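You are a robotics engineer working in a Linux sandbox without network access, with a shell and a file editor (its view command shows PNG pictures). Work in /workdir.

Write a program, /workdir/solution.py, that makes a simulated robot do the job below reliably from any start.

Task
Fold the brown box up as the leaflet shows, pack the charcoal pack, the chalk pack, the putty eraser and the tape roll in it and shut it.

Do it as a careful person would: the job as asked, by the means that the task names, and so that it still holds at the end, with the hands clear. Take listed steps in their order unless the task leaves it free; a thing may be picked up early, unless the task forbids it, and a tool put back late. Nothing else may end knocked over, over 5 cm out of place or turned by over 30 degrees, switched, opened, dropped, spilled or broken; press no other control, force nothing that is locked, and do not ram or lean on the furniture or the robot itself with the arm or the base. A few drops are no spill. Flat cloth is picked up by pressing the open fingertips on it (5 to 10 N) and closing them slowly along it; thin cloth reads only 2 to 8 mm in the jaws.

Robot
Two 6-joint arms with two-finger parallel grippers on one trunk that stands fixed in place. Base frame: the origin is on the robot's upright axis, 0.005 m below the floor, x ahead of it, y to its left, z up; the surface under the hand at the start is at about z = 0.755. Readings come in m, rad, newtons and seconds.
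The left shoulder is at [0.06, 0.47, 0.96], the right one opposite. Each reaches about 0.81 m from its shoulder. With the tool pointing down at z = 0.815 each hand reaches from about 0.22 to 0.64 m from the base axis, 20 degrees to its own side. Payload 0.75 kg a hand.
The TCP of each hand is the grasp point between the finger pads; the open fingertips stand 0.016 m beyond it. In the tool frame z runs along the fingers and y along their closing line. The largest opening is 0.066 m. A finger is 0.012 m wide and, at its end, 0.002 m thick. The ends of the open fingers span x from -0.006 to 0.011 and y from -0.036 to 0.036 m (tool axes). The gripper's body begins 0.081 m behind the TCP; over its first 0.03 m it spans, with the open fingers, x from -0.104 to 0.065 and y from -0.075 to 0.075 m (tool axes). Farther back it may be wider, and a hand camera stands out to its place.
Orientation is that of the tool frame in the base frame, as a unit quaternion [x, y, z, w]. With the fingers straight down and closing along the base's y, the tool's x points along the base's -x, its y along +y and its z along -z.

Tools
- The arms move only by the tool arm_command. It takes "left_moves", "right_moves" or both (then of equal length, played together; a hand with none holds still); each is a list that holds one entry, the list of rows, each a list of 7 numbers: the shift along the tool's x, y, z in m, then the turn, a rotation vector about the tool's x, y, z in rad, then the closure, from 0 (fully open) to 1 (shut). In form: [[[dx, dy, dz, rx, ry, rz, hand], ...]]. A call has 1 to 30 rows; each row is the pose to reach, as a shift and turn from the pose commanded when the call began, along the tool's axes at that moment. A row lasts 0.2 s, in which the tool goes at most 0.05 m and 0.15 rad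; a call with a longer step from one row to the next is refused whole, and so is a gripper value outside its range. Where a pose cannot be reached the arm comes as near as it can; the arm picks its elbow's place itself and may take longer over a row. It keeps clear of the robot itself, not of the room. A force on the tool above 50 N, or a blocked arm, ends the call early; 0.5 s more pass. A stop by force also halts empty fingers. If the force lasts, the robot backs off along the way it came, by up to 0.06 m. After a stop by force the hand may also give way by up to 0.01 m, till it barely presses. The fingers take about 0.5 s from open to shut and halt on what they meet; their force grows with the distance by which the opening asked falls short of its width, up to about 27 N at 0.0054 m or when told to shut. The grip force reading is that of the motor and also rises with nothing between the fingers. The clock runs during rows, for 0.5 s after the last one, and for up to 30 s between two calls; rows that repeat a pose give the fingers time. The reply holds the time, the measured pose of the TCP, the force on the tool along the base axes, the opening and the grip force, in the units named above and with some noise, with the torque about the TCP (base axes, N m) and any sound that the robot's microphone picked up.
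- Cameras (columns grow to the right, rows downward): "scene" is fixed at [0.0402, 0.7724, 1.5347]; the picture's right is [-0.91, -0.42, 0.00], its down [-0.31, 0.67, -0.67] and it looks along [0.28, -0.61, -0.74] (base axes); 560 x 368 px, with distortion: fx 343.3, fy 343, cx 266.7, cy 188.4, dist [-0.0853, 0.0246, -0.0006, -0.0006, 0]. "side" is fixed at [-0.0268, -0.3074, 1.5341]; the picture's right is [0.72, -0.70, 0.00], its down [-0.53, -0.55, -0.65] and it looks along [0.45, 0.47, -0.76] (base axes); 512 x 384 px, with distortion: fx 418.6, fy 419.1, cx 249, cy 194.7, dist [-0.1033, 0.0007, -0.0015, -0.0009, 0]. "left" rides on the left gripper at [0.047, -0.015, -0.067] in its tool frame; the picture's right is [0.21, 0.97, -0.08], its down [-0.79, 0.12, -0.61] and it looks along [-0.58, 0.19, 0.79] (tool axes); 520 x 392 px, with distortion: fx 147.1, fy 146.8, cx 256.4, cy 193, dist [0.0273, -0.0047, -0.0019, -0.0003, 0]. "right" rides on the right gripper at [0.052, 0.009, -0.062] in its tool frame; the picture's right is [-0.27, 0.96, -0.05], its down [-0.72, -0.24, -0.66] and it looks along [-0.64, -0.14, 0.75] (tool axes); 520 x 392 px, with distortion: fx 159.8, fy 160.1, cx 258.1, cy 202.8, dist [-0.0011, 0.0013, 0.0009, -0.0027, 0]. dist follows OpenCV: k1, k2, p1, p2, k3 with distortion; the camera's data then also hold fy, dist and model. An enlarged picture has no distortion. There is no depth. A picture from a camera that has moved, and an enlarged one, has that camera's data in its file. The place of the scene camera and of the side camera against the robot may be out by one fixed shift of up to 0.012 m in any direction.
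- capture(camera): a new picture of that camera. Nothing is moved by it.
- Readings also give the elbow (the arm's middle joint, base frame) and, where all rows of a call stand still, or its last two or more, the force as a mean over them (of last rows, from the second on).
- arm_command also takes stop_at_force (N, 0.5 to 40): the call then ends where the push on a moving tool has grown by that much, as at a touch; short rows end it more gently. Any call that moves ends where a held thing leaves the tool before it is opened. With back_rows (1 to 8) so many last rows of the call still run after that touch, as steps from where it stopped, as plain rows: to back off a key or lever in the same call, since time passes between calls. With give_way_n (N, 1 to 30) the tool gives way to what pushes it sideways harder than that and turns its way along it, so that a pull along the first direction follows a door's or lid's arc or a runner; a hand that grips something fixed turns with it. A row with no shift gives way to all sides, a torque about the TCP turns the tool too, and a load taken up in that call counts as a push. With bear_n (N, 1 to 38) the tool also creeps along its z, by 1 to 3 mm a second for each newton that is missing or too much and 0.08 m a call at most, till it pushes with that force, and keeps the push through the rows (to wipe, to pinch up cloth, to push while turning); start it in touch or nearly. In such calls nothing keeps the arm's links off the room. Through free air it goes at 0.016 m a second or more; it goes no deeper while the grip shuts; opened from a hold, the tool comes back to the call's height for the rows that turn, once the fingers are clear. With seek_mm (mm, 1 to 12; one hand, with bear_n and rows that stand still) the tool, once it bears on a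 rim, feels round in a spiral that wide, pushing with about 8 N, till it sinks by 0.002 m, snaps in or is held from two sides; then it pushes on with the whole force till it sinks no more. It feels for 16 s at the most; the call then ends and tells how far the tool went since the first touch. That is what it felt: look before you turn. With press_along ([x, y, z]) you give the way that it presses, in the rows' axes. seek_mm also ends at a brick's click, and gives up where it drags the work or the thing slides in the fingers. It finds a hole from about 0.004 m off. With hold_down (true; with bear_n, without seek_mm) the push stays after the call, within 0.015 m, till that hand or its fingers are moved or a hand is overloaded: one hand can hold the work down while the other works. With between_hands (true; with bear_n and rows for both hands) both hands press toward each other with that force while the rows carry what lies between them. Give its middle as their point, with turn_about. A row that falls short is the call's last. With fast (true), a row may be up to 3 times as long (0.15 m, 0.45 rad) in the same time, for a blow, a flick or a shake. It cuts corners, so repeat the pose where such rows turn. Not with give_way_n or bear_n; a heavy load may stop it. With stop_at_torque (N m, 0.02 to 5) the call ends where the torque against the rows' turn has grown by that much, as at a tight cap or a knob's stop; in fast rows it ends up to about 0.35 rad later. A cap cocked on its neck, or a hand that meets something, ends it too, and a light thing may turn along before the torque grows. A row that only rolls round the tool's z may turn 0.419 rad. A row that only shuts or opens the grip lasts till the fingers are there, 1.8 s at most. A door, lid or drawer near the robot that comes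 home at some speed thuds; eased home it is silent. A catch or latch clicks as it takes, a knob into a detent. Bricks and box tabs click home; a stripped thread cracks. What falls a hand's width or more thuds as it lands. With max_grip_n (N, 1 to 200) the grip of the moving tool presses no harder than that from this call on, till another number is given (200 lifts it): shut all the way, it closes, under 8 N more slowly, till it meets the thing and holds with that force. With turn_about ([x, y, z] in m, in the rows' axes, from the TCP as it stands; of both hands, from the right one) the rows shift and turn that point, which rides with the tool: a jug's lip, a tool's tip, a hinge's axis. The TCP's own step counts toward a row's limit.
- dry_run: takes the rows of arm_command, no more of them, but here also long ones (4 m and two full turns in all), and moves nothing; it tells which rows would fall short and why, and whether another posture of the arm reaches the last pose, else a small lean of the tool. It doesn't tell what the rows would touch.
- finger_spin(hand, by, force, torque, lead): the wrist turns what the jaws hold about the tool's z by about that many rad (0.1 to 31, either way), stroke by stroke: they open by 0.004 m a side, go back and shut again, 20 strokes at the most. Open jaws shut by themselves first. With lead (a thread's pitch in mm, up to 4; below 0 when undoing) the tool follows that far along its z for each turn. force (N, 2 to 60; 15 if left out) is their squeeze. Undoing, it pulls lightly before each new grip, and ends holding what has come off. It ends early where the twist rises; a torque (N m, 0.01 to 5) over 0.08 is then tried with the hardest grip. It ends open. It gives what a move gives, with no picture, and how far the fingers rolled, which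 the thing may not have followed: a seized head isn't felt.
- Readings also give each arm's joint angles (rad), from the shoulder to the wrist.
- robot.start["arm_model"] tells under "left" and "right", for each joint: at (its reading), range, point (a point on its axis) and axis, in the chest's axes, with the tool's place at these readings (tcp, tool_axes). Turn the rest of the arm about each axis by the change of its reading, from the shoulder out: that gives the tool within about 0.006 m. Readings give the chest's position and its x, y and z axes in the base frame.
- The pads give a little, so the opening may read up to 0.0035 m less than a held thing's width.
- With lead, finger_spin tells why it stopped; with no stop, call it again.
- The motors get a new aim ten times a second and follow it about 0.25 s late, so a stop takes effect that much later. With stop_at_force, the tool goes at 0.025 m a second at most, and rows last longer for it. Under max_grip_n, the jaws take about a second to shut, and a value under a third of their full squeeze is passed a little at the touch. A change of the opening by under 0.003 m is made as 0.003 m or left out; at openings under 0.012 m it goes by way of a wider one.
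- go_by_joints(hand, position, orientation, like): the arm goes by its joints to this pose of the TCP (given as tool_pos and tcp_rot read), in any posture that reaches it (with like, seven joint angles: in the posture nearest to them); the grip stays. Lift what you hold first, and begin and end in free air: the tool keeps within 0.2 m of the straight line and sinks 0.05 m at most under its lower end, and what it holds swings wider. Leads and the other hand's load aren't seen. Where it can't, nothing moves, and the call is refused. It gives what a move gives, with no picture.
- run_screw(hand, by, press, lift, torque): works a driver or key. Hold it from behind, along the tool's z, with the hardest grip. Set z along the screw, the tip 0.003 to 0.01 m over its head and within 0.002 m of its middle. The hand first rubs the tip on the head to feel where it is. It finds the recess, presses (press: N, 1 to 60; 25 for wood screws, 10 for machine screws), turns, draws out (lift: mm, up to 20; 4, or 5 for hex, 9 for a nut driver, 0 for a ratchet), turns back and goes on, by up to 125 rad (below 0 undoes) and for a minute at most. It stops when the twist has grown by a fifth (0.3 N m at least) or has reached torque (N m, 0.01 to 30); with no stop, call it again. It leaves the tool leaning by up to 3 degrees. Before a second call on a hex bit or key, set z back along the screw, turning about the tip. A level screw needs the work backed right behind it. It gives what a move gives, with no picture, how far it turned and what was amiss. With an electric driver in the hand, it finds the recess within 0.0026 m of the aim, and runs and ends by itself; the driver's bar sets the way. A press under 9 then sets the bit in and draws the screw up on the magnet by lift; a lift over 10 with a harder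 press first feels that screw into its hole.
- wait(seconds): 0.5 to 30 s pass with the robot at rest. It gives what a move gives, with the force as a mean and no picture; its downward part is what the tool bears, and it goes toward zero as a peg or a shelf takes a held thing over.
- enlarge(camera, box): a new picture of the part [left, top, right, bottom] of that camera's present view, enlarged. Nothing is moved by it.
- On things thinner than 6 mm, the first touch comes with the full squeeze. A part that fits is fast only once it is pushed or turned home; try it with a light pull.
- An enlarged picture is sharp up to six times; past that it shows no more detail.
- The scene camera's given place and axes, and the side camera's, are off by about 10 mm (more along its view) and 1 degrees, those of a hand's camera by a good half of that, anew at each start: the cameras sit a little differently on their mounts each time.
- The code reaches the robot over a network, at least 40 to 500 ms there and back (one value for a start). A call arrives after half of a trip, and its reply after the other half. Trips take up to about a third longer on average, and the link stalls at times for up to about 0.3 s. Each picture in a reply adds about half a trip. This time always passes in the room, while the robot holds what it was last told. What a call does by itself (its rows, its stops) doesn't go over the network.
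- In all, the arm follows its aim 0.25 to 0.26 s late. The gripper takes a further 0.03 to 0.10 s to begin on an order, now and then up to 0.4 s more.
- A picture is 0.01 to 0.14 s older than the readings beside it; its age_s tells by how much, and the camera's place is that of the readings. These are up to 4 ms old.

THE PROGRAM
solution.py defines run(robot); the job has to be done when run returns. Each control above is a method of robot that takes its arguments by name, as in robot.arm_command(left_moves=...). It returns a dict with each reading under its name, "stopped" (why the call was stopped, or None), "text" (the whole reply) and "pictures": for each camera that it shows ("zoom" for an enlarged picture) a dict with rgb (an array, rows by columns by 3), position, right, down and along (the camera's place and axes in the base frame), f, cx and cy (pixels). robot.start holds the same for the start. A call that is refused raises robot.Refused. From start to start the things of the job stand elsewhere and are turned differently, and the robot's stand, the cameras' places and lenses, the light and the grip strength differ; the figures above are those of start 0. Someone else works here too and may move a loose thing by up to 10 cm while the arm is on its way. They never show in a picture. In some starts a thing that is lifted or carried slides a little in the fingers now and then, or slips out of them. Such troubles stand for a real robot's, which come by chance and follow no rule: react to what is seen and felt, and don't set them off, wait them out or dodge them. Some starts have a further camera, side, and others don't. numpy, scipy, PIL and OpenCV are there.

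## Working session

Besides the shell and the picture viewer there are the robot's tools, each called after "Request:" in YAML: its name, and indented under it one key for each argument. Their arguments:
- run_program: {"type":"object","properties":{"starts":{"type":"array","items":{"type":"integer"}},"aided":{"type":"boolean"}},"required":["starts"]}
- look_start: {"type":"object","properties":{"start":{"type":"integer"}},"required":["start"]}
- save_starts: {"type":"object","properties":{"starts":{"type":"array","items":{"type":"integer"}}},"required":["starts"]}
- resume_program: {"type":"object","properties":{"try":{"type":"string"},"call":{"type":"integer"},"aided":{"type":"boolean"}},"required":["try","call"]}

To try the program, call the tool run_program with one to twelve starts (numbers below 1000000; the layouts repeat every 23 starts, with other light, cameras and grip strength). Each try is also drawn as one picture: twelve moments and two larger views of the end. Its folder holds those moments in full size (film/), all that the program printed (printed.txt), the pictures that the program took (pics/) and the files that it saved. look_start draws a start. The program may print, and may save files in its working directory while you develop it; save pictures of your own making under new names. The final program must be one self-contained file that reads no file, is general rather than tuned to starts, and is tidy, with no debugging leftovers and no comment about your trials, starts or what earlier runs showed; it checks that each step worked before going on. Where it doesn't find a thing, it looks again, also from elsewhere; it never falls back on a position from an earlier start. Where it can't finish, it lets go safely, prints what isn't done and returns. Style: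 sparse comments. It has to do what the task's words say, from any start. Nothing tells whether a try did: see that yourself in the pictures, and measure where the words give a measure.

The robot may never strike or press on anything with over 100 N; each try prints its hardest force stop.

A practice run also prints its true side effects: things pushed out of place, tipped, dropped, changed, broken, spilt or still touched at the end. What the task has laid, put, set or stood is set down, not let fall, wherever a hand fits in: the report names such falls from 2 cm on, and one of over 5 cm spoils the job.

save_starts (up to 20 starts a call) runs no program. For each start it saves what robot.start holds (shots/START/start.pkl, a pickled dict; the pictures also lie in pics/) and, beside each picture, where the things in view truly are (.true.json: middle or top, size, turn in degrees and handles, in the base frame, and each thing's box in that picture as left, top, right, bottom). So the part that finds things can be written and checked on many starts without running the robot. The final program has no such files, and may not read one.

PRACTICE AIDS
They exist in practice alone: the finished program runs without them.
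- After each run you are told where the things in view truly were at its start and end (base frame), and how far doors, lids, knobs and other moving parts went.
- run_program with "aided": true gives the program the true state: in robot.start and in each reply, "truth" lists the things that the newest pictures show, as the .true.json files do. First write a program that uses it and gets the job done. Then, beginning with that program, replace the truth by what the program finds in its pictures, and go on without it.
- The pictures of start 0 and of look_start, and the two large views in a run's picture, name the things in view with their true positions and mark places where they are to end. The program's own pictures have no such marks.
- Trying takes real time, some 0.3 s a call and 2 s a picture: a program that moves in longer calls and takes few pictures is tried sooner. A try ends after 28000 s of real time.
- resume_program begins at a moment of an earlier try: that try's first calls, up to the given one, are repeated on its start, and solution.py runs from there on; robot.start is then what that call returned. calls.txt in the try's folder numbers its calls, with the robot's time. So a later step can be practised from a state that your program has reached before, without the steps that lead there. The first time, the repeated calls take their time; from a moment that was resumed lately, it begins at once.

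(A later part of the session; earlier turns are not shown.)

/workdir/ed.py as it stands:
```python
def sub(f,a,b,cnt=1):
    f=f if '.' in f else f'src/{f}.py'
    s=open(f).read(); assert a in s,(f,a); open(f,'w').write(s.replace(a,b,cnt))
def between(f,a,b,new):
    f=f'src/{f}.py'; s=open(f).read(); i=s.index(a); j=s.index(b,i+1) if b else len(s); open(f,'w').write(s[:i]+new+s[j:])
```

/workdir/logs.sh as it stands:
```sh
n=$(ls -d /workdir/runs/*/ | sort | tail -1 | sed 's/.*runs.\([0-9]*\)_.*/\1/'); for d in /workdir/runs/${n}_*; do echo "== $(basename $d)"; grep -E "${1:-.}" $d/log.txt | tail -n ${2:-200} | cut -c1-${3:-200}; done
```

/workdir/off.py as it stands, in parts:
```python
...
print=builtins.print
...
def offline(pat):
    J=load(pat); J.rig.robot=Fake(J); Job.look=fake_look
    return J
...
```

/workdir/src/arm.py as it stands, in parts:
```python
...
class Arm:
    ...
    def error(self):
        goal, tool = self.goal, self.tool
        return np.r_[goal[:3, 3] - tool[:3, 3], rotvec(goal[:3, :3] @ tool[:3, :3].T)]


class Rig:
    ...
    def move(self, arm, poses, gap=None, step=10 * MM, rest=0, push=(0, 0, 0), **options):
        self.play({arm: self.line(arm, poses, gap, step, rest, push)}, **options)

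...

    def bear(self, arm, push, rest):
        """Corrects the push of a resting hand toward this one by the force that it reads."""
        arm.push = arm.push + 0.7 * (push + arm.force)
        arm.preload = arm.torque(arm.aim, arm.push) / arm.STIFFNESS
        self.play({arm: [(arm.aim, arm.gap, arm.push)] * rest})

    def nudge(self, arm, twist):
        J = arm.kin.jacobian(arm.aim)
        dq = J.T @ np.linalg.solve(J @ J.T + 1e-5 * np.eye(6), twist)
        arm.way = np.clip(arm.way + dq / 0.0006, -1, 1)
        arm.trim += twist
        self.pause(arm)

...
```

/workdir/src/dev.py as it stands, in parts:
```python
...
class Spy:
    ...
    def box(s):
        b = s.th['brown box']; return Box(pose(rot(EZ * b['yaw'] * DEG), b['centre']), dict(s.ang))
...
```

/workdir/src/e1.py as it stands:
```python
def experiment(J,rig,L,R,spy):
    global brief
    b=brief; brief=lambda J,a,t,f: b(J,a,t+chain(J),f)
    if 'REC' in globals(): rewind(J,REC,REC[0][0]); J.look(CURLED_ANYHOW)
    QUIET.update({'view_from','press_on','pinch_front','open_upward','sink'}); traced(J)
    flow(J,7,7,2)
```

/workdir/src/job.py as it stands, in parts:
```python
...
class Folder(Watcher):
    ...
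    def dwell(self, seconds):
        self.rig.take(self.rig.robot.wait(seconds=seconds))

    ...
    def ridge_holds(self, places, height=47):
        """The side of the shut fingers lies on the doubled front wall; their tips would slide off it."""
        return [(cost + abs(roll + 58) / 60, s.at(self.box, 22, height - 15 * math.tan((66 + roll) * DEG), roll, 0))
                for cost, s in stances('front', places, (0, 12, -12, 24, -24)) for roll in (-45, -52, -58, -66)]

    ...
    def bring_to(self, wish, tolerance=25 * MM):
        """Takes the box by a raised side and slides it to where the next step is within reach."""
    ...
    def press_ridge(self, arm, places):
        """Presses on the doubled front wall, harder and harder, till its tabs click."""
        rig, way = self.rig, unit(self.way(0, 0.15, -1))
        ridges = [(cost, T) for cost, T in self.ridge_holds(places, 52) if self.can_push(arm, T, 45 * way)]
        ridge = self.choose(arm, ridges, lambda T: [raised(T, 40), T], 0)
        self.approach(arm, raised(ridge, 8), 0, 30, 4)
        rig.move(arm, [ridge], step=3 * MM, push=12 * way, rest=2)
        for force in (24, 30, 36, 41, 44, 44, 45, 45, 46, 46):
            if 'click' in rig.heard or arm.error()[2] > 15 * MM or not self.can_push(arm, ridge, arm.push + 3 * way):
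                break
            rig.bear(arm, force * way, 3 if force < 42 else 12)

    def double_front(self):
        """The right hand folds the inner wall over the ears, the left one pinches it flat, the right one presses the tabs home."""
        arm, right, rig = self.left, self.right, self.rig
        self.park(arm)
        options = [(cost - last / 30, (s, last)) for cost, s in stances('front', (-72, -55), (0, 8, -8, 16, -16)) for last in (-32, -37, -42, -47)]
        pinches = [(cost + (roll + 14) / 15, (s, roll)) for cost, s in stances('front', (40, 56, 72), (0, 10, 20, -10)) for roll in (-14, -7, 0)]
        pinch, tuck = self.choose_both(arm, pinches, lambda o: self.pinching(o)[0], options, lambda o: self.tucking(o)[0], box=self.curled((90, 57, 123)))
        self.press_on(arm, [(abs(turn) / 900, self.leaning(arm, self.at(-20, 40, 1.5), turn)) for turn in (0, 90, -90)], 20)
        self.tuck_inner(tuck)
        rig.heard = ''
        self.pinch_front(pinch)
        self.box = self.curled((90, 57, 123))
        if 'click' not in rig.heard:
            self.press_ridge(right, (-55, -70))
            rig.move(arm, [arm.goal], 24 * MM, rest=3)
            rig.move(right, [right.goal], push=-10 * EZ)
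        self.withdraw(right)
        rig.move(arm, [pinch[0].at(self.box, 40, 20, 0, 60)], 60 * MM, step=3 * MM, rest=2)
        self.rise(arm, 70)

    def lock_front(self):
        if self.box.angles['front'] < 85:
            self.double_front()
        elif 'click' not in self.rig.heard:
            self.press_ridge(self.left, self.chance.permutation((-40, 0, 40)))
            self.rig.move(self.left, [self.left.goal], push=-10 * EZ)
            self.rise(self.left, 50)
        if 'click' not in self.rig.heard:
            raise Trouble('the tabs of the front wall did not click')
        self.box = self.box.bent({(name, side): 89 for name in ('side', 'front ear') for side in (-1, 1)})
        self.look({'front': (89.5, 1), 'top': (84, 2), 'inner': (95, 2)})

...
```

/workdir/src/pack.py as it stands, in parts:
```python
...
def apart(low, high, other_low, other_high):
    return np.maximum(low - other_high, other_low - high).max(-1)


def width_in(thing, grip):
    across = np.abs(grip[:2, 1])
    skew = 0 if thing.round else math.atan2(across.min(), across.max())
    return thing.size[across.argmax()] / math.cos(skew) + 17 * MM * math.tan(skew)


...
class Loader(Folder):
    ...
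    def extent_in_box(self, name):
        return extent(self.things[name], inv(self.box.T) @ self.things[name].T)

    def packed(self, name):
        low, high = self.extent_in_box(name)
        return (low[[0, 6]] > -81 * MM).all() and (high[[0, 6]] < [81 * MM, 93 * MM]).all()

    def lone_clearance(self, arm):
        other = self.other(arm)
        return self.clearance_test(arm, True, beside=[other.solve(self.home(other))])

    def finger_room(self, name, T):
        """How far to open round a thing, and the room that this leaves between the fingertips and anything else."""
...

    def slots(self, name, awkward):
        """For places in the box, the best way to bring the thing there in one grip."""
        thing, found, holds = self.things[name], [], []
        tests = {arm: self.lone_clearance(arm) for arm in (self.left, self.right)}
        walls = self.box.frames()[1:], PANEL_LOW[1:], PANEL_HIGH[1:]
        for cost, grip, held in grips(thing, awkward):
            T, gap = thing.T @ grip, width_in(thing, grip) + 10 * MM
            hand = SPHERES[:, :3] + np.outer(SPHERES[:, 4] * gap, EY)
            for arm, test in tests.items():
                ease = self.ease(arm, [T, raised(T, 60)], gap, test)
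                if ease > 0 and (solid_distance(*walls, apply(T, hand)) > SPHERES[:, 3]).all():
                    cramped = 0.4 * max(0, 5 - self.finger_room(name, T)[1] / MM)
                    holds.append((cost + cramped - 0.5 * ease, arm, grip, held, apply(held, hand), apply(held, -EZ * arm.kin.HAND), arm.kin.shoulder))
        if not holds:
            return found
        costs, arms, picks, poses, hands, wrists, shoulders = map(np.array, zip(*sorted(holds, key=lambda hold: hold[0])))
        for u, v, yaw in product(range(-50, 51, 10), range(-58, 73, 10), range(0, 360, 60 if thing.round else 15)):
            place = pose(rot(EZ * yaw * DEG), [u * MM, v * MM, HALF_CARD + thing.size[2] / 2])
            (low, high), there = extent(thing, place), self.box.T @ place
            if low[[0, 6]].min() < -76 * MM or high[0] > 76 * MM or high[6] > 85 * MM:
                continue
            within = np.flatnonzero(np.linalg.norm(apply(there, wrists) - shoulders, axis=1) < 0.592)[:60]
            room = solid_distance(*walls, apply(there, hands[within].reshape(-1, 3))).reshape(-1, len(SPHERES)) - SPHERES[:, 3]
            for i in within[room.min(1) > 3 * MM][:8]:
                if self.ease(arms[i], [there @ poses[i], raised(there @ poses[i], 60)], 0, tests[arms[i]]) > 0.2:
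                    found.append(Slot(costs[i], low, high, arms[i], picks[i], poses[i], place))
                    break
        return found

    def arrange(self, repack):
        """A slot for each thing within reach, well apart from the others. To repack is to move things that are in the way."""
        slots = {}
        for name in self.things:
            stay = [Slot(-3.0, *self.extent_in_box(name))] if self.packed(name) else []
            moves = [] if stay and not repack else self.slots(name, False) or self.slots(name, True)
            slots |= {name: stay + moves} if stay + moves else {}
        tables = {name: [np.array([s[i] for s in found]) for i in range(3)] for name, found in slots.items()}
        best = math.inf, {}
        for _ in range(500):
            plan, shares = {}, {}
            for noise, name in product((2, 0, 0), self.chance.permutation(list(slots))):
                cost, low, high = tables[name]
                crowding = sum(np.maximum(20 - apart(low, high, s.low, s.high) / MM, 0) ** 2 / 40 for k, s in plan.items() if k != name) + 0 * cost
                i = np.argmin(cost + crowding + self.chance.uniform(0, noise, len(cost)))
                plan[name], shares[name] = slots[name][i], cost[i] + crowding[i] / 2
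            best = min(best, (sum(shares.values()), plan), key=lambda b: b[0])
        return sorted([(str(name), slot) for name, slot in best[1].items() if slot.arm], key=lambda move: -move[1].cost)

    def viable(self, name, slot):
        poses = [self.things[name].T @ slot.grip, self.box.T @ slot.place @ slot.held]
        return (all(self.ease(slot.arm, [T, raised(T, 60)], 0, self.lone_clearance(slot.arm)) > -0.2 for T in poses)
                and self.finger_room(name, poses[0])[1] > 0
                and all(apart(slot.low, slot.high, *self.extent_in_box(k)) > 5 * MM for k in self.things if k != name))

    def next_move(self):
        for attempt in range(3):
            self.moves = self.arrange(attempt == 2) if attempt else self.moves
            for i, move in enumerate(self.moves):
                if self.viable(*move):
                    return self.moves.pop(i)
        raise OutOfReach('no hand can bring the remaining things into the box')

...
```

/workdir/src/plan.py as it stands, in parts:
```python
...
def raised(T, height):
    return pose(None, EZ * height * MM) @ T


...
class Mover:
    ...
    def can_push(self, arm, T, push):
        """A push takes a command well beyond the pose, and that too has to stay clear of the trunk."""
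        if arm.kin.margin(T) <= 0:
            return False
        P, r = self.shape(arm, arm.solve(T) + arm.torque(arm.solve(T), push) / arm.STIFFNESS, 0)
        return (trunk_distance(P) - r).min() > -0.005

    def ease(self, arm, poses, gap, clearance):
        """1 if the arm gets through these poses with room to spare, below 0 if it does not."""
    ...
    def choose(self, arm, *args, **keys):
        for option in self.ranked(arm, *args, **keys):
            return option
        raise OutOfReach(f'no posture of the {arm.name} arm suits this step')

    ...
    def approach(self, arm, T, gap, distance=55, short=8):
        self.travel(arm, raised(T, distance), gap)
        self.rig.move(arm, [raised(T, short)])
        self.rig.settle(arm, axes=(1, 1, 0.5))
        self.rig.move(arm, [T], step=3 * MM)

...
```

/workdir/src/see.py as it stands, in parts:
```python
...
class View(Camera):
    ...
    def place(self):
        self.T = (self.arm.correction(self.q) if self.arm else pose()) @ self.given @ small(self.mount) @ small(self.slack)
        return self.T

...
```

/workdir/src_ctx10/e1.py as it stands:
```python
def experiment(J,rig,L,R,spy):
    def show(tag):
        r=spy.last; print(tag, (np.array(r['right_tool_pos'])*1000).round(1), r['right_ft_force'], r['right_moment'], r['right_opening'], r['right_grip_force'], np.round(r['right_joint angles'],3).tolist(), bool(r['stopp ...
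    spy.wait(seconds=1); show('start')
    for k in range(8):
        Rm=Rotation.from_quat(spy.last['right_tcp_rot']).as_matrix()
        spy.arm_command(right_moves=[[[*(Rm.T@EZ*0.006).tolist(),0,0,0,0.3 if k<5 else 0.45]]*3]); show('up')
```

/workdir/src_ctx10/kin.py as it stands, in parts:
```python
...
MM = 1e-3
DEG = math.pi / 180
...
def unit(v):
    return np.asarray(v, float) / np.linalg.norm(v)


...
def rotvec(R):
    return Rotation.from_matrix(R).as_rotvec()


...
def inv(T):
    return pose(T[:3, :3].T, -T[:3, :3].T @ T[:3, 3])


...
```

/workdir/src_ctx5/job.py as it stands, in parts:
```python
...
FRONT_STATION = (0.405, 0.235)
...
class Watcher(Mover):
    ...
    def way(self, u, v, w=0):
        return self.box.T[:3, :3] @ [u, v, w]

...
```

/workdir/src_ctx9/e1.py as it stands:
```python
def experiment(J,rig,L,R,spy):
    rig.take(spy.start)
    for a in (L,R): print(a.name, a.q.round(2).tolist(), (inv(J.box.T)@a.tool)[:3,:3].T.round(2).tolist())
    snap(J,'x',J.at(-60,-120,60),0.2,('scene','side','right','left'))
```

```bash
cd /workdir && grep -n "def press_front_home" -A 42 src_ctx10/job.py; grep -n "def can_push" -A 8 src/plan.py; cat t12.py | head -30; grep -n "def flow" -A 32 src/dev.py
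```

```text
82:    def can_push(self, arm, T, push):
83-        """A push takes a command well beyond the pose, and that too has to stay clear of the trunk."""
84-        if arm.kin.margin(T) <= 0:
85-            return False
86-        P, r = self.shape(arm, arm.solve(T) + arm.torque(arm.solve(T), push) / arm.STIFFNESS, 0)
87-        return (trunk_distance(P) - r).min() > -0.005
88-
89-    def ease(self, arm, poses, gap, clearance):
90-        """1 if the arm gets through these poses with room to spare, below 0 if it does not."""
from off import *
for d in sorted(glob.glob('runs/'+sys.argv[1])):
    try: log=open(d+'/log.txt').read(); rec={n:(c,r) for n,c,r in pickle.load(open(d+'/rec.pkl','rb'))}
    except Exception: continue
    for n in map(int,re.findall(r'#(\d+) ! heard: click',log)):
        if n in rec and n-2 in rec: print(d[5:],[np.round(rec[k][1]['right_ft_force']).astype(int).tolist() for k in (n-2,n-1,n)],'lag',((rec[n][0]['right'][:3,3]-rec[n][1]['right_tool_pos'])*1000).round().tolist(),'y',round(rec[n][1]['right_tool_pos'][1]*1000),'grip',rec[n][1]['left_grip_force'],rec[n][1]['left_opening'])
99:def flow(J, first=0, last=99, tries=6):
100-    import traceback
101-    if first == 0: J.wake()
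102-    for i, (task, step, doubts) in enumerate(J.steps()):
103-        if not first <= i <= last: continue
104-        def f():
105-            try: step()
106-            except Trouble as e:
107-                print(f'#{J.rig.robot.n} TROUBLE {i} {e} @', ' '.join(f'{x.name}:{x.lineno}' for x in traceback.extract_tb(e.__traceback__)[1:4])); raise
108-        J.persist(f, doubts, tries)
109-        if isinstance(J.rig.robot, Spy): checkpoint(J, f'{i:02d}')
110-def run(robot):
111-    import traceback
112-    spy = Spy(robot)
113-    J = restore(spy) if CHECK else Job(spy)
114-    spy.J = J
115-    try: experiment(J, J.rig, J.rig.left, J.rig.right, spy)
116-    except Trouble as e: print('#END GAVE UP', e)
117-    except Exception: print('#END CRASH', traceback.format_exc()[-700:])
118-    pickle.dump(spy.rec, open('rec.pkl', 'wb'))
119-    checkpoint(J, 'end')
120-ITEMS = {'charcoal pack': 'charcoal pack', 'chalk pack': 'chalk pack', 'putty eraser': 'putty eraser', 'tape roll': 'tape roll'}
121-def true_things(J):
122-    spy = J.rig.robot
123-    J.things = {k: Thing(J.frame @ pose(rot(EZ * spy.th[k]['yaw'] * DEG), spy.th[k]['centre']), np.array(spy.th[k]['size']), k == 'tape roll') for k in ITEMS if k in spy.th}
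124-def dump_views(J, views, name, **more):
125-    import copy
126-    vs = [copy.copy(v) for v in views]
127-    for v in vs: v.log = None
128-    open(name, 'wb').write(Packer.pack(dict(views=vs, th=dict(J.rig.robot.th), frame=J.frame, board=J.board, **more)))
129-real_look, real_survey = Job.look, Job.survey
130-USE_TRUTH = False
131-def dev_survey(J):
```

```bash
cd /workdir && grep -n "def lock_front" -A 36 src_ctx10/job.py; ls src_ctx10; ls runs | tail -20; python3 t12.py '07*'
```

```text
305:    def lock_front(self):
306-        """The right hand folds the inner wall over the ears, the left one pinches it flat, the right one presses the tabs home."""
307-        arm, right, rig = self.left, self.right, self.rig
308-        self.park(arm)
309-        options = [(cost - last / 30, (s, last)) for cost, s in stances('front', (-72, -55), (0, 8, -8, 16, -16)) for last in (-32, -37, -42, -47)]
310-        pinch, tuck = self.choose_both(arm, [(cost + (roll + 14) / 15, (s, roll)) for cost, s in stances('front', (40, 56, 72), (0, 10, 20, -10)) for roll in (-14, -7, 0)],
311-                                       lambda o: self.pinching(o)[0], options, lambda o: self.tucking(o)[0], box=self.curled((90, 57, 123)))
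312-        self.press_on(arm, [(abs(turn) / 900, self.leaning(arm, self.at(-20, 40, 1.5), turn)) for turn in (0, 90, -90)], 20)
313-        self.tuck_inner(tuck)
314-        rig.heard = ''
315-        self.pinch_front(pinch)
316-        self.box = self.curled((90, 57, 123))
317-        if 'click' not in rig.heard:
318-            ridges = [(cost, T) for cost, T in self.ridge_holds((-55, -70), 52) if self.can_push(right, T, 42 * self.way(0, 0.2, -1))]
319-            ridge = self.choose(right, ridges, lambda T: [raised(T, 40), T], 0)
320-            self.approach(right, raised(ridge, 8), 0, 30, 4)
321-            for force in range(12, 61, 6):
322-                push = force * self.way(0, 0.2, -1)
323-                if 'click' in rig.heard or np.linalg.norm(right.force) > 40 or right.error()[2] > 15 * MM or not self.can_push(right, ridge, push):
324-                    break
325-                rig.move(right, [ridge], step=3 * MM, push=push, rest=2)
326-            if 'click' in rig.heard:
327-                rig.move(arm, [arm.goal], 24 * MM, rest=3)
328-            rig.move(right, [ridge], push=-10 * EZ)
329-        self.withdraw(right)
330-        rig.move(arm, [pinch[0].at(self.box, 40, 20, 0, 60)], 60 * MM, step=3 * MM, rest=2)
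331-        self.rise(arm, 70)
332-        if 'click' not in rig.heard:
333-            self.look({'front': (55, 12), 'top': (40, 15), 'inner': (70, 12)})
334-            raise Trouble('the tabs of the front wall did not click')
335-        self.box = self.box.bent({(name, side): 89 for name in ('side', 'front ear') for side in (-1, 1)})
336-        self.look({'front': (89.5, 1), 'top': (88, 2), 'inner': (91, 2)})
337-
338-    def raise_back(self):
339-        """Tips the box over its back crease by the front wall, so that the table bends the back wall up."""
340-        arm, rig = self.left, self.rig
341-
ORDER
arm.py
box.py
dev.py
e1.py
e2.py
e3.py
job.py
kin.py
main.py
pack.py
plan.py
see.py
shut.py
things.py
watch.py
067_start3
068_start3
069_start3
070_start3
071_start10
071_start7
071_start8
071_start9
073_start11
073_start12
073_start7
073_start9
074_start12
074_start13
074_start14
074_start17
074_start7
075_start14
076_start14
077_start14
071_start10 [[9, 10, 14], [12, 11, 22], [9, 4, 32]] lag [-29.0, -18.0, -70.0] y 132 grip 7.1 0.01
071_start7 [[12, 13, 13], [16, 15, 19], [16, 16, 24]] lag [-29.0, -13.0, -68.0] y 161 grip 7.1 0.0095
071_start8 [[8, 8, 18], [13, 13, 23], [12, 12, 30]] lag [-23.0, -20.0, -69.0] y 150 grip 6.9 0.0091
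071_start9 [[6, 0, 20], [11, 6, 24], [14, 10, 29]] lag [-25.0, -20.0, -66.0] y 141 grip 6.8 0.0091
073_start11 [[5, 4, 19], [10, 13, 23], [17, 25, 26]] lag [-26.0, -24.0, -75.0] y 141 grip 6.6 0.0092
073_start12 [[10, 8, 16], [9, 6, 21], [7, 1, 29]] lag [-27.0, -17.0, -64.0] y 161 grip 7.3 0.0099
073_start9 [[10, 8, 15], [14, 12, 23], [14, 10, 28]] lag [-26.0, -15.0, -65.0] y 140 grip 6.0 0.0097
074_start12 [[10, 9, 16], [12, 16, 21], [17, 22, 25]] lag [-22.0, -19.0, -68.0] y 162 grip 6.7 0.0091
074_start13 [[10, 14, 12], [12, 18, 16], [11, 19, 25]] lag [-18.0, -21.0, -70.0] y 147 grip 7.7 0.0112
074_start17 [[10, 11, 14], [8, 8, 22], [16, 20, 25]] lag [-24.0, -19.0, -71.0] y 176 grip 6.6 0.0092
074_start7 [[11, 8, 15], [15, 11, 21], [9, 4, 27]] lag [-31.0, -14.0, -63.0] y 167 grip 5.7 0.0103
```

```bash
cd /workdir && cat > /tmp/e.py <<'E'
from ed import *
between('job','''        rig, way = self.rig, unit(self.way(0, 0.15, -1))''','''    def double_front''','''        rig, way, force = self.rig, self.way(0, 0.2, -1), 12
        ridges = [(cost, T) for cost, T in self.ridge_holds(places, 52) if self.can_push(arm, T, 44 * way)]
        ridge = self.choose(arm, ridges, lambda T: [raised(T, 40), T], 0)
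        self.approach(arm, raised(ridge, 8), 0, 30, 4)
        while force < 66 and 'click' not in rig.heard and arm.error()[2] < 15 * MM and self.can_push(arm, ridge, force * way):
            rig.move(arm, [ridge], step=3 * MM, push=force * way, rest=2)
            if np.linalg.norm(arm.force) > 43:
                break
            force += 6 if np.linalg.norm(arm.force) < 33 else 2
        if 'click' not in rig.heard:
            self.dwell(10)

''')
sub('job','''        if self.box.angles['front'] < 85:
            self.double_front()''','''        if self.box.angles['front'] < 85:
            self.bring_to(FRONT_STATION)
            self.double_front()''')
between('arm','    def bear(','    def nudge','')
E
PYTHONPATH=. python3 /tmp/e.py; sed -n '/def press_ridge/,/def double_front/p' src/job.py; grep -n "def nudge" -B4 src/arm.py; python3 build.py src/e1.py 'runs/074_start14/ck_06.txt'; grep CHECKPOINT runs/074_start14/log.txt
```

```text
    def press_ridge(self, arm, places):
        """Presses on the doubled front wall, harder and harder, till its tabs click."""
        rig, way, force = self.rig, self.way(0, 0.2, -1), 12
        ridges = [(cost, T) for cost, T in self.ridge_holds(places, 52) if self.can_push(arm, T, 44 * way)]
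        ridge = self.choose(arm, ridges, lambda T: [raised(T, 40), T], 0)
        self.approach(arm, raised(ridge, 8), 0, 30, 4)
        while force < 66 and 'click' not in rig.heard and arm.error()[2] < 15 * MM and self.can_push(arm, ridge, force * way):
            rig.move(arm, [ridge], step=3 * MM, push=force * way, rest=2)
            if np.linalg.norm(arm.force) > 43:
                break
            force += 6 if np.linalg.norm(arm.force) < 33 else 2
        if 'click' not in rig.heard:
            self.dwell(10)

    def double_front(self):
199-
200-    def pause(self, arm):
201-        self.play({arm: [(arm.aim, arm.gap, arm.push)] * 2})
202-
203:    def nudge(self, arm, twist):
CHECKPOINT 00 call 97
CHECKPOINT 01 call 156
CHECKPOINT 02 call 264
CHECKPOINT 03 call 340
CHECKPOINT 04 call 367
CHECKPOINT 05 call 396
CHECKPOINT 06 call 411
CHECKPOINT end call 626
```

Request:
resume_program:
  try: "074_start14"
  call: 411
  aided: true

```text
start 14: the program ran to its end; ended at 1131 s after 68 calls; force stops 0; side effects: none; picture: runs/078_start14/film.png
truly, at the start (base frame, m): brown box middle [0.458, 0.309, 0.76], turned 6.0 degrees; charcoal pack middle [0.603, 0.051, 0.776], turned 127.0 degrees; brown box inside top [0.458, 0.311, 0.761], turned 6.0 degrees; chalk pack middle [0.525, 0.007, 0.775], turned -67.0 degrees; putty eraser middle [0.442, 0.005, 0.774], turned 129.0 degrees; tape roll middle [0.386, -0.041, 0.775], turned -3.0 degrees; narrow green board middle [0.499, 0.011, 0.762], turned -70.0 degrees; brown box left front ear middle [0.359, 0.175, 0.76], turned to -0.0 degrees (shut 90.0, open 0.0); brown box inner wall middle [0.477, 0.139, 0.76], turned to 0.0 degrees (shut 90.0, open 0.0); brown box wall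 top middle [0.474, 0.165, 0.76], turned to -0.0 degrees (shut 90.0, open 0.0); brown box left side middle [0.345, 0.296, 0.76], turned to 0.0 degrees (shut 90.0, open 0.0); brown box front wall middle [0.472, 0.19, 0.76], turned to -0.0 degrees (shut 90.0, open 0.0); brown box left back ear middle [0.332, 0.414, 0.76], turned to 0.0 degrees (shut 90.0, open 0.0); brown box back wall middle [0.445, 0.427, 0.76], turned to -0.0 degrees (shut 90.0, open 0.0); red drape middle [0.503, -0.262, 0.777], its own corners [[0.469, -0.252, 0.759], [0.434, -0.327, 0.775], [0.587, -0.309, 0.759], [0.512, -0.172, 0.759]], 28% lying open; brown box right side middle [0.572, 0.322, 0.76], turned to 0.0 degrees (shut 90.0, open 0.0)
truly, at the end (base frame, m): brown box middle [0.403, 0.232, 0.76], turned 1.0 degrees; charcoal pack middle [0.603, 0.051, 0.776], turned 127.0 degrees; brown box inside top [0.403, 0.233, 0.761], turned 1.0 degrees; chalk pack middle [0.525, 0.007, 0.775], turned -67.0 degrees; putty eraser middle [0.442, 0.005, 0.774], turned 129.0 degrees; tape roll middle [0.386, -0.041, 0.775], turned -3.0 degrees; brown box wall top middle [0.404, 0.138, 0.805], turned to 89.8 degrees (shut 90.0, open 0.0); brown box inner wall middle [0.404, 0.142, 0.783], turned to 89.3 degrees (shut 90.0, open 0.0); brown box front wall middle [0.404, 0.135, 0.782], turned to 89.3 degrees (shut 90.0, open 0.0); brown box left front ear middle [0.341, 0.137, 0.783], turned to 89.6 degrees (shut 90.0, open 0.0); brown box right front ear middle [0.467, 0.139, 0.783], turned to 89.6 degrees (shut 90.0, open 0.0); brown box left side middle [0.311, 0.23, 0.782], turned to 89.3 degrees (shut 90.0, open 0.0); brown box right side middle [0.495, 0.233, 0.782], turned to 89.3 degrees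 (shut 90.0, open 0.0); narrow green board middle [0.499, 0.011, 0.762], turned -70.0 degrees; brown box left back ear middle [0.309, 0.349, 0.782], turned to -1.1 degrees (shut 90.0, open 0.0); brown box back wall middle [0.401, 0.351, 0.76], turned to -0.0 degrees (shut 90.0, open 0.0)
truly, parts that move: brown box left front ear turns from 90 (shut) to 0 (open) degrees: -0 at the start, -0 to 95.8 on the way, 89.6 at the end; brown box inner wall turns from 90 (shut) to 0 (open) degrees: 0 at the start, 0 to 123.5 on the way, 89.3 at the end; brown box wall top turns from 90 (shut) to 0 (open) degrees: -0 at the start, -0 to 90 on the way, 89.8 at the end; brown box left side turns from 90 (shut) to 0 (open) degrees: 0 at the start, 0 to 89.3 on the way, 89.3 at the end; brown box front wall turns from 90 (shut) to 0 (open) degrees: -0 at the start, -0 to 90.7 on the way, 89.3 at the end; brown box left back ear turns from 90 (shut) to 0 (open) degrees: 0 at the start, -1.1 to 0 on the way, -1.1 at the end; brown box back wall turns from 90 (shut) to 0 (open) degrees: -0 at the start, -2.3 to 0.1 on the way, -0 at the end; brown box right side turns from 90 (shut) to 0 (open) degrees: 0 at the start, 0 to 89.3 on the way, 89.3 at the end
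```

```bash
cd /workdir && ./logs.sh 'TROUBLE|END|heard|force on' 10 200; python3 t12.py '078*'; python3 build.py src/e1.py 'runs/074_start14/ck_06.txt' 460; cat off.py; cat t3.py; grep -E 'TROUBLE|CHECKPOINT|END' runs/074_start17/log.txt | tail -14 | cut -c1-160
```

```text
== 078_start14
  #463 ! heard: click, click
078_start14 [[9, 2, 18], [9, 0, 25], [8, -2, 32]] lag [-28.0, -14.0, -67.0] y 136 grip 6.2 0.0094
# offline helpers: load a checkpoint without the robot
import pickle, json, glob, os, sys
exec(''.join(open(f'/workdir/src/{p.strip()}.py').read() for p in open('/workdir/src/ORDER')))
import builtins
_p=print
exec(open('/workdir/src/dev.py').read())
print=builtins.print
np.set_printoptions(suppress=True, linewidth=200, precision=3)
def load(pat):
    b,n=open(sorted(glob.glob(pat))[-1]).read().split()
    return Packer.unpack(pickle.loads(zlib.decompress(base64.b64decode(b))))
class Fake:
    """perfect robot for planning tests"""
    class Refused(Exception): pass
    def __init__(s,J): s.J=J; s.n=0; s.rows=0; s.last={}
    def state(s): return ''
    def reply(s):
        s.n+=1; r={'text':'click','stopped':None}
        for a in s.J.rig.arms.values():
            q=(a.aim-a.offsets) if a.aim is not None else a.q; T=a.kin.forward(q); n=a.name
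            r[n+'_tcp_rot']=Rotation.from_matrix(T[:3,:3]).as_quat(); r[n+'_tool_pos']=T[:3,3]; r[n+'_joint angles']=np.insert(q,2,0)
            r[n+'_opening']=s.opening(a); r[n+'_ft_force']=[0,0,0]; r[n+'_grip_force']=0
        s.last=r
        return r
    def opening(s,a):
        f=sys._getframe()
        while f:
            if f.f_code.co_name in ('lever','pry'): return 0.0385
            if f.f_code.co_name=='lock_front': return max(a.gap,0.0095)
            if f.f_code.co_name=='transfer': return max(a.gap,f.f_locals['width'])
            f=f.f_back
        return max(a.gap,0.0025)
    def arm_command(s,**k):
        for a in s.J.rig.arms.values():
            if a.name+'_moves' in k: a.gap=(1-k[a.name+'_moves'][0][-1][6])*FULL_GAP
        s.rows+=len((k.get('left_moves') or k.get('right_moves'))[0]); return s.reply()
    def wait(s,**k): return s.reply()
    def go_by_joints(s,**k): return s.reply()
def offline(pat):
    J=load(pat); J.rig.robot=Fake(J); Job.look=fake_look
    return J
def show(J,arm,tag=''):
    T=inv(J.box.T)@arm.goal
    print(tag,arm.name,'tip',np.round(apply(T,TIP)*1000),'z',T[:3,2].round(2),'x',T[:3,0].round(2),'q',arm.aim.round(2),'clear',round(J.clearance_test(arm,True)(arm.aim,arm.gap)*1000))
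def verbose():
    ap=Mover.approach
    def f(J,arm,*a,**k): ap(J,arm,*a,**k); show(J,arm,sys._getframe(1).f_code.co_name)
    Mover.approach=f

def fake_look(J,creases,target=None):
    global track,agreement
    ag=agreement; agreement=lambda *a:1; keep=track; track=lambda v,b,c:b; Job.snapshot=lambda *a:None; Job.overviews=lambda *a:[]
    try: real_look(J,creases,target)
    finally: track=keep; agreement=ag
def layout(n):
    s=pickle.load(open(f'/workdir/shots/{n}/start.pkl','rb')); th={}
    for f in glob.glob(f'/workdir/shots/{n}/pics/*.true.json'):
        for t in json.load(open(f))['things']: th[t['name']]=t
    class R: start=s
    J=Job(R); J.rig.robot=Fake(J); Job.look=fake_look; d=pickle.load(open('/workdir/layouts.pkl','rb'))[n]
    J.box=Box(d['T']); J.board=Thing(*d['board']); J.edge=d['edge']; J.far_limit=max(0.63,J.edge[0]+0.2*J.edge[1]+FREE_DEPTH); J.rig.robot.th=th
    b=th['brown box']; J.frame=d['T']@inv(pose(rot(EZ*b['yaw']*DEG),b['centre'])); true_things(J)
    J.wake(); J.park(J.right); J.park(J.left)
    return J
def why(J,arm,poses,gap=FULL_GAP,**k):
    c=J.clearance_test(arm,True,**k); out=[]
    for T in poses:
        q=arm.kin.inverse(T)
        out.append('none' if q is None else f"m{arm.kin.margin(T):.2f}(j{np.argmin(np.minimum(q-arm.kin.low,arm.kin.high-q))}) c{c(q,gap)*1000:.0f}")
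    return ' | '.join(out)
# t3.py nvariants [layouts]: packing planner
exec(open('off.py').read())
import traceback,time
from multiprocessing import Pool
print=lambda *a:None
ANG={**{(k,s):a for k,a in (('side',89),('front ear',89),('back ear',86),('wing',96)) for s in (-1,1)},'front':89.5,'top':85,'inner':95,'back':31,'flap':59}
def make(n,k):
    J=layout(n); rng=np.random.default_rng(100*n+k)
    J.box=Box(J.box.T,ANG); J.box=Box(J.station(PACK_STATION),ANG)
    for _ in range(200 if k else 0):
        new={name:Thing(shifted(t.T,np.r_[rng.uniform(-.012,.012),rng.uniform(-.02,.02),0,0,0,rng.uniform(-1,1)*(0.6 if 'pack' in name else 3)]),t.size,t.round) for name,t in J.things.items()}
        if all(apart(*extent(a,a.T),*extent(b,b.T))>0.012 for a in new.values() for b in new.values() if a is not b): J.things=new; break
    J.far_limit = max(J.far_limit, *[t.T[0, 3] + 0.05 for t in J.things.values()])
    return J
def one(a):
    global fit_thing, vote
    J=make(*a); t=time.time(); msg='ok'; log=[]
    fit_thing=lambda v,n,g,b,s:(g,1); Job.snapshot=lambda *a:None; vote=lambda *a:np.zeros(1)
    try:
        for _ in range(8):
            if all(map(J.packed,J.things)): break
            name,s=J.next_move(); log.append(f'{name[:4]}{s.arm.name[0]}{s.cost:.1f}')
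            Fake.opening=lambda f,arm,w=width_in(J.things[name],s.grip):max(arm.gap,w)
            J.transfer(name,s)
    except Trouble as e: msg=str(e)[:30]+' '+' '.join(f'{k[:4]}{(t.T[:2,3]*1000).round()}{rotvec(t.T[:3,:3])[2]/DEG:.0f}' for k,t in J.things.items() if not J.packed(k))
    return f"{a} {J.box.T[:2,3].round(3)} {msg} {' '.join(log)} {time.time()-t:.0f}s"
if __name__=='__main__':
    R=Pool(2).map(one,[(n,k) for n in ([int(x) for x in sys.argv[2:]] or range(20)) for k in range(int(sys.argv[1]))],1)
    for r in R:
        if ' ok ' not in r or len(R)<7: _p(r)
    _p(sum(' ok ' in r for r in R),'ok of',len(R))
CHECKPOINT 13 call 528
CHECKPOINT 14 call 543
CHECKPOINT 15 call 557
CHECKPOINT 16 call 595
CHECKPOINT 17 call 621
CHECKPOINT 18 call 647
#647 TROUBLE 19 no hand can bring the remaining things into the box @ pack:1909 next_move:1857
#680 TROUBLE 19 no hand can bring the remaining things into the box @ pack:1909 next_move:1857
#713 TROUBLE 19 no hand can bring the remaining things into the box @ pack:1909 next_move:1857
#746 TROUBLE 19 no hand can bring the remaining things into the box @ pack:1909 next_move:1857
#779 TROUBLE 19 no hand can bring the remaining things into the box @ pack:1909 next_move:1857
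#812 TROUBLE 19 no hand can bring the remaining things into the box @ pack:1909 next_move:1857
#END GAVE UP no hand can bring the remaining things into the box
CHECKPOINT end call 812
```

Request:
resume_program:
  try: "074_start14"
  call: 460
  aided: true

```text
start 14: the program ran to its end; ended at 1257 s after 76 calls; force stops 0; side effects: none; picture: runs/079_start14/film.png
truly, at the start (base frame, m): brown box middle [0.458, 0.309, 0.76], turned 6.0 degrees; charcoal pack middle [0.603, 0.051, 0.776], turned 127.0 degrees; brown box inside top [0.458, 0.311, 0.761], turned 6.0 degrees; chalk pack middle [0.525, 0.007, 0.775], turned -67.0 degrees; putty eraser middle [0.442, 0.005, 0.774], turned 129.0 degrees; tape roll middle [0.386, -0.041, 0.775], turned -3.0 degrees; narrow green board middle [0.499, 0.011, 0.762], turned -70.0 degrees; brown box left front ear middle [0.359, 0.175, 0.76], turned to -0.0 degrees (shut 90.0, open 0.0); brown box inner wall middle [0.477, 0.139, 0.76], turned to 0.0 degrees (shut 90.0, open 0.0); brown box wall top middle [0.474, 0.165, 0.76], turned to -0.0 degrees (shut 90.0, open 0.0); brown box left side middle [0.345, 0.296, 0.76], turned to 0.0 degrees (shut 90.0, open 0.0); brown box front wall middle [0.472, 0.19, 0.76], turned to -0.0 degrees (shut 90.0, open 0.0); brown box left back ear middle [0.332, 0.414, 0.76], turned to 0.0 degrees (shut 90.0, open 0.0); brown box back wall middle [0.445, 0.427, 0.76], turned to -0.0 degrees (shut 90.0, open 0.0); red drape middle [0.503, -0.262, 0.777], its own corners [[0.469, -0.252, 0.759], [0.434, -0.327, 0.775], [0.587, -0.309, 0.759], [0.512, -0.172, 0.759]], 28% lying open; brown box right side middle [0.572, 0.322, 0.76], turned to 0.0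 degrees (shut 90.0, open 0.0)
truly, at the end (base frame, m): brown box middle [0.398, 0.234, 0.76], turned 1.0 degrees; charcoal pack middle [0.603, 0.051, 0.776], turned 127.0 degrees; brown box inside top [0.398, 0.236, 0.761], turned 1.0 degrees; chalk pack middle [0.525, 0.007, 0.775], turned -67.0 degrees; putty eraser middle [0.442, 0.005, 0.774], turned 129.0 degrees; tape roll middle [0.386, -0.041, 0.775], turned -3.0 degrees; brown box wall top middle [0.399, 0.14, 0.805], turned to 89.1 degrees (shut 90.0, open 0.0); brown box inner wall middle [0.399, 0.144, 0.783], turned to 90.0 degrees (shut 90.0, open 0.0); brown box front wall middle [0.399, 0.137, 0.782], turned to 89.3 degrees (shut 90.0, open 0.0); brown box left front ear middle [0.335, 0.14, 0.783], turned to 89.6 degrees (shut 90.0, open 0.0); brown box right front ear middle [0.462, 0.141, 0.783], turned to 89.6 degrees (shut 90.0, open 0.0); brown box left side middle [0.306, 0.233, 0.782], turned to 89.2 degrees (shut 90.0, open 0.0); brown box right side middle [0.49, 0.235, 0.782], turned to 89.2 degrees (shut 90.0, open 0.0); narrow green board middle [0.499, 0.011, 0.762], turned -70.0 degrees; brown box left back ear middle [0.304, 0.352, 0.782], turned to -1.1 degrees (shut 90.0, open 0.0); brown box back wall middle [0.396, 0.353, 0.76], turned to -0.1 degrees (shut 90.0, open 0.0)
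truly, parts that move: brown box left front ear turns from 90 (shut) to 0 (open) degrees: -0 at the start, -0 to 121.4 on the way, 89.6 at the end; brown box inner wall turns from 90 (shut) to 0 (open) degrees: 0 at the start, 0 to 117.3 on the way, 90 at the end; brown box wall top turns from 90 (shut) to 0 (open) degrees: -0 at the start, -0 to 89.5 on the way, 89.1 at the end; brown box left side turns from 90 (shut) to 0 (open) degrees: 0 at the start, 0 to 89.2 on the way, 89.2 at the end; brown box front wall turns from 90 (shut) to 0 (open) degrees: -0 at the start, -0 to 91.2 on the way, 89.3 at the end; brown box left back ear turns from 90 (shut) to 0 (open) degrees: 0 at the start, -1.1 to 0 on the way, -1.1 at the end; brown box back wall turns from 90 (shut) to 0 (open) degrees: -0 at the start, -2.1 to -0 on the way, -0.1 at the end; brown box right side turns from 90 (shut) to 0 (open) degrees: 0 at the start, 0 to 89.2 on the way, 89.2 at the end
```

```bash
cd /workdir && ./logs.sh 'TROUBLE|END|heard|force on' 10 200; cat > t13.py <<'E'
exec(open('off.py').read())
import time
for ck in sys.argv[2:]:
    J=offline(f'runs/{sys.argv[1]}/ck_{ck}.txt')
    print(ck,'box',(J.box.T[:3,3]*1000).round(),round(rotvec(J.box.T[:3,:3])[2]/DEG),'far',J.far_limit,'edge',J.edge, 'board',(J.board.T[:3,3]*1000).round(),(J.board.size*1000).round(),round(rotvec(J.board.T[:3,:3])[2]/DEG))
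    for k,t in J.things.items():
        t0=time.time()
        a=J.slots(k,False); b=J.slots(k,True) if not a else []
        s=a or b
        print(' ',k,(t.T[:3,3]*1000).round(),round(rotvec(t.T[:3,:3])[2]/DEG),(t.size*1000).round(),'inbox',((inv(J.box.T)@t.T)[:2,3]*1000).round(),J.packed(k),len(a),len(b),{x.arm.name for x in s},round(min([x.cost for x in s],default=-9),1),f'{time.time()-t0:.0f}s')
E
OMP_NUM_THREADS=1 python3 t13.py 074_start17 15 16 18 end
```

```text
== 079_start14
  #521 ! heard: click, click
15 box [407. 171. 755.] 6 far 0.6634015032071717 edge (np.float64(0.3294015032071717), np.float64(-0.17999999999999988)) board [512.  -6. 755.] [327. 121.   8.] 22
  charcoal pack [620.  37. 767.] 110 [114.  34.  18.] inbox [ 197. -157.] False 276 0 {'left'} 1.4 1s
  chalk pack [549.  -0. 767.] 83 [87. 42. 18.] inbox [ 123. -185.] False 927 0 {'left', 'right'} 1.6 1s
  putty eraser [478. -33. 767.] 21 [46. 36. 18.] inbox [  48. -211.] False 2362 0 {'left'} 0.3 4s
  tape roll [413. -42. 767.] 120 [56. 56. 18.] inbox [ -17. -212.] False 590 0 {'left'} -0.1 2s
16 box [406. 171. 755.] 6 far 0.6708608475949589 edge (np.float64(0.3294015032071717), np.float64(-0.17999999999999988)) board [512.  -6. 755.] [327. 121.   8.] 22
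  charcoal pack [621.  38. 770.] 110 [109.  32.  18.] inbox [ 199. -156.] False 504 0 {'left'} 1.4 1s
  chalk pack [379. 231. 766.] 7 [90. 44. 18.] inbox [-20.  63.] True 1206 0 {'left'} -0.5 2s
  putty eraser [478. -34. 770.] 20 [47. 34. 18.] inbox [  49. -212.] False 2411 0 {'left', 'right'} 0.3 4s
  tape roll [414. -42. 770.] 121 [55. 55. 18.] inbox [ -17. -212.] False 591 0 {'left'} -0.1 2s
18 box [407. 171. 755.] 7 far 0.6713923633542415 edge (np.float64(0.3294015032071717), np.float64(-0.17999999999999988)) board [512.  -6. 755.] [327. 121.   8.] 22
  charcoal pack [621.  38. 770.] 110 [109.  32.  18.] inbox [ 197. -156.] False 491 0 {'left'} 1.4 1s
  chalk pack [380. 232. 766.] 7 [90. 44. 18.] inbox [-21.  63.] True 1206 0 {'left'} -0.5 2s
  putty eraser [451. 128. 766.] 23 [44. 32. 18.] inbox [ 39. -47.] True 2806 0 {'left'} -0.5 5s
  tape roll [382. 121. 766.] 122 [56. 56. 18.] inbox [-31. -47.] True 540 0 {'left'} -0.4 2s
end box [404. 173. 755.] 5 far 0.6722917570899137 edge (np.float64(0.3294015032071717), np.float64(-0.17999999999999988)) board [512.  -6. 755.] [327. 121.   8.] 22
  charcoal pack [622.  36. 770.] 110 [113.  31.  18.] inbox [ 206. -154.] False 408 0 {'left'} 1.4 1s
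  chalk pack [379. 234. 766.] 5 [90. 43. 18.] inbox [-20.  63.] True 1206 0 {'left'} -0.5 2s
  putty eraser [448. 129. 766.] 21 [44. 32. 18.] inbox [ 40. -47.] True 2804 0 {'left'} -0.5 5s
  tape roll [378. 123. 766.] 120 [56. 56. 18.] inbox [-30. -48.] True 539 0 {'left'} -0.3 2s
```

```bash
cd /workdir && sed -n '/def clearance_test/,/def can_push/p;/def ease/,/def ranked/p' src/plan.py; cat > t14.py <<'E'
exec(open('off.py').read())
J=offline(f'runs/074_start17/ck_18.txt')
for name,slot in J.arrange(False):
    poses=[J.things[name].T @ slot.grip, J.box.T @ slot.place @ slot.held]
    print(name,slot.cost,[J.ease(slot.arm,[T,raised(T,60)],0,J.lone_clearance(slot.arm)) for T in poses],J.finger_room(name,poses[0]),[apart(slot.low,slot.high,*J.extent_in_box(k)) for k in J.things if k!=name])
    print(slot.place[:3,3],rotvec(slot.place[:3,:3])/DEG)
S=J.slots('charcoal pack',False)
ap=[min(apart(s.low,s.high,*J.extent_in_box(k)) for k in J.things if k!='charcoal pack') for s in S]
for i in np.argsort(ap)[::-1][:5]: print(ap[i],S[i].place[:2,3],rotvec(S[i].place[:3,:3])[2]/DEG,S[i].cost)
for ck in ('16','17','18'):
    J=offline(f'runs/074_start17/ck_{ck}.txt')
    for name,slot in J.moves:
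        poses=[J.things[name].T @ slot.grip, J.box.T @ slot.place @ slot.held]
        print(ck,name,round(slot.cost,1),slot.place[:2,3],round(rotvec(slot.place[:3,:3])[2]/DEG),np.round([J.ease(slot.arm,[T,raised(T,60)],0,J.lone_clearance(slot.arm)) for T in poses],2),np.round(J.finger_room(name,poses[0]),4),np.round([apart(slot.low,slot.high,*J.extent_in_box(k)) for k in J.things if k!=name],3))
E
OMP_NUM_THREADS=1 python3 t14.py
```

```text
    def clearance_test(self, arm, touching=False, box=None, beside=None):
        """Gives the least distance of a posture from all obstacles. When touching, the fingers may meet box and table."""
        other = self.other(arm)
        there, radii = map(np.concatenate, zip(*[self.shape(other, q, FULL_GAP) for q in beside or [other.aim]]))
        frames = (box or self.box).frames()
        solids = [*self.things.values(), self.board or Thing(pose(), np.zeros(3))]
        things, sizes = np.array([t.T for t in solids]), np.array([t.size for t in solids]) / 2
        ends, fingers = (FINGER_ENDS, FINGERS) if touching else (0, 0)

        def clearance(q, gap):
            P, r = self.shape(arm, q, gap)
            height = P[:, 2] - self.table
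            return min((height - r)[ends:].min() + 0.01 * touching,
                       (trunk_distance(P) - r).min(),
                       (self.far_limit + 0.25 * height - P[:, 0] - r).min(),
                       (np.linalg.norm(P[:, None] - there, axis=2) - r[:, None] - radii).min() - 0.012,
                       (solid_distance(frames, PANEL_LOW, PANEL_HIGH, P[fingers:]) - r[fingers:]).min(),
                       (solid_distance(things, -sizes, sizes, P[ends:]) - r[ends:] - 0.01 * (r[ends:] > 0.0155)).min())
        return clearance

    def can_push(self, arm, T, push):
    def ease(self, arm, poses, gap, clearance):
        """1 if the arm gets through these poses with room to spare, below 0 if it does not."""
        score, last = 1.0, None
        for T in poses:
            margin = arm.kin.margin(T)
            if margin < 0.08:
                return -1.0
            q = arm.kin.inverse(T)
            if last is not None and np.abs(q - last).max() > 1.6:
                return -1.0
            score, last = min(score, (margin - 0.08) / 0.25, clearance(q, gap) / 0.012), q
        return score

    def ranked(self, arm, options, poses_of, gap=FULL_GAP, box=None, beside=None, touching=True):
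charcoal pack 1.4068267367578093 [np.float64(-0.2228970904627657), np.float64(0.2901817413766586)] (np.float64(0.05568413334673153), np.float64(0.011)) [np.float64(0.01305735780055322), np.float64(0.02138232580830472), np.float64(0.0145764713709566)]
[0.    0.012 0.011] [0. 0. 0.]
0.01305735780055322 [-0.02   0.012] 0.0 3.2213492309087917
0.01305735780055322 [0.02  0.012] 180.0 3.2213492309087917
0.01305735780055322 [-0.02   0.012] 180.0 1.4150423955056441
0.01305735780055322 [0.    0.012] 0.0 1.4068267367578093
0.01305735780055322 [-0.01   0.012] 0.0 2.0364829989633746
16 charcoal pack 1.4 [0.    0.012] 0 [-0.22  0.3 ] [0.056 0.011] [0.013 0.186 0.181]
16 putty eraser 0.2 [ 0.04  -0.048] 15 [0.31 1.  ] [0.057 0.004] [0.114 0.073 0.119]
16 tape roll -0.2 [-0.03  -0.048] 60 [0.43 1.  ] [0.066 0.005] [0.181 0.061 0.133]
17 charcoal pack 1.4 [0.    0.012] 0 [-0.22  0.3 ] [0.056 0.011] [0.013 0.021 0.181]
17 tape roll -0.2 [-0.03  -0.048] 60 [0.34 1.  ] [0.066 0.005] [0.181 0.061 0.017]
18 charcoal pack 1.4 [0.    0.012] 0 [-0.22  0.29] [0.056 0.011] [0.013 0.021 0.015]
```

```bash
cd /workdir && cat > /tmp/e.py <<'E'
from ed import *
sub('pack','''    def slots(self, name, awkward):
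        """For places in the box, the best way to bring the thing there in one grip."""''','''    def slots(self, name, awkward, at_once=False):
        """For places in the box, the best way to bring the thing there in one grip. Unless at once, its neighbours may have to go first."""''')
sub('pack','''                    cramped = 0.4 * max(0, 5 - self.finger_room(name, T)[1] / MM)
''','''                    room = self.finger_room(name, T)[1] / MM
                    cramped = 0.4 * max(0, 5 - room) + 20 * (at_once and room <= 0)
''')
sub('pack','''            moves = [] if stay and not repack else self.slots(name, False) or self.slots(name, True)
''','''            if repack:
                moves = self.slots(name, not stay, True)
            else:
                moves = [] if stay else self.slots(name, False) or self.slots(name, True)
''')
between('pack','''        poses = [self.things[name].T @ slot.grip, self.box.T''','''                and all(apart(slot.low''','''        pick, put = self.things[name].T @ slot.grip, self.box.T @ slot.place @ slot.held
        gaps = width_in(self.things[name], slot.grip) + 10 * MM, 0
        return (all(self.ease(slot.arm, [T, raised(T, 60)], gap, self.lone_clearance(slot.arm)) > -0.2 for T, gap in zip((pick, put), gaps))
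                and self.finger_room(name, pick)[1] > 0
''')
E
PYTHONPATH=. python3 /tmp/e.py; sed -n '/def viable/,/def next_move/p' src/pack.py; cat > t14.py <<'E'
exec(open('off.py').read())
import time
for ck in ('15','18'):
    J=offline(f'runs/074_start17/ck_{ck}.txt'); J.far_limit=0.672
    n,s=J.next_move(); print(ck,n,s.cost)
t=time.time(); print([(n,s.cost,J.viable(n,s)) for n,s in J.arrange(True)],time.time()-t)
E
OMP_NUM_THREADS=1 python3 t14.py; python3 build.py; wc solution.py
```

```text
    def viable(self, name, slot):
        pick, put = self.things[name].T @ slot.grip, self.box.T @ slot.place @ slot.held
        gaps = width_in(self.things[name], slot.grip) + 10 * MM, 0
        return (all(self.ease(slot.arm, [T, raised(T, 60)], gap, self.lone_clearance(slot.arm)) > -0.2 for T, gap in zip((pick, put), gaps))
                and self.finger_room(name, pick)[1] > 0
                and all(apart(slot.low, slot.high, *self.extent_in_box(k)) > 5 * MM for k in self.things if k != name))

    def next_move(self):
15 chalk pack 1.6311879666397706
18 charcoal pack 1.4070548064831458
[('charcoal pack', np.float64(1.4068267367578093), True)] 15.458088397979736
  2096  13729 105652 solution.py
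```

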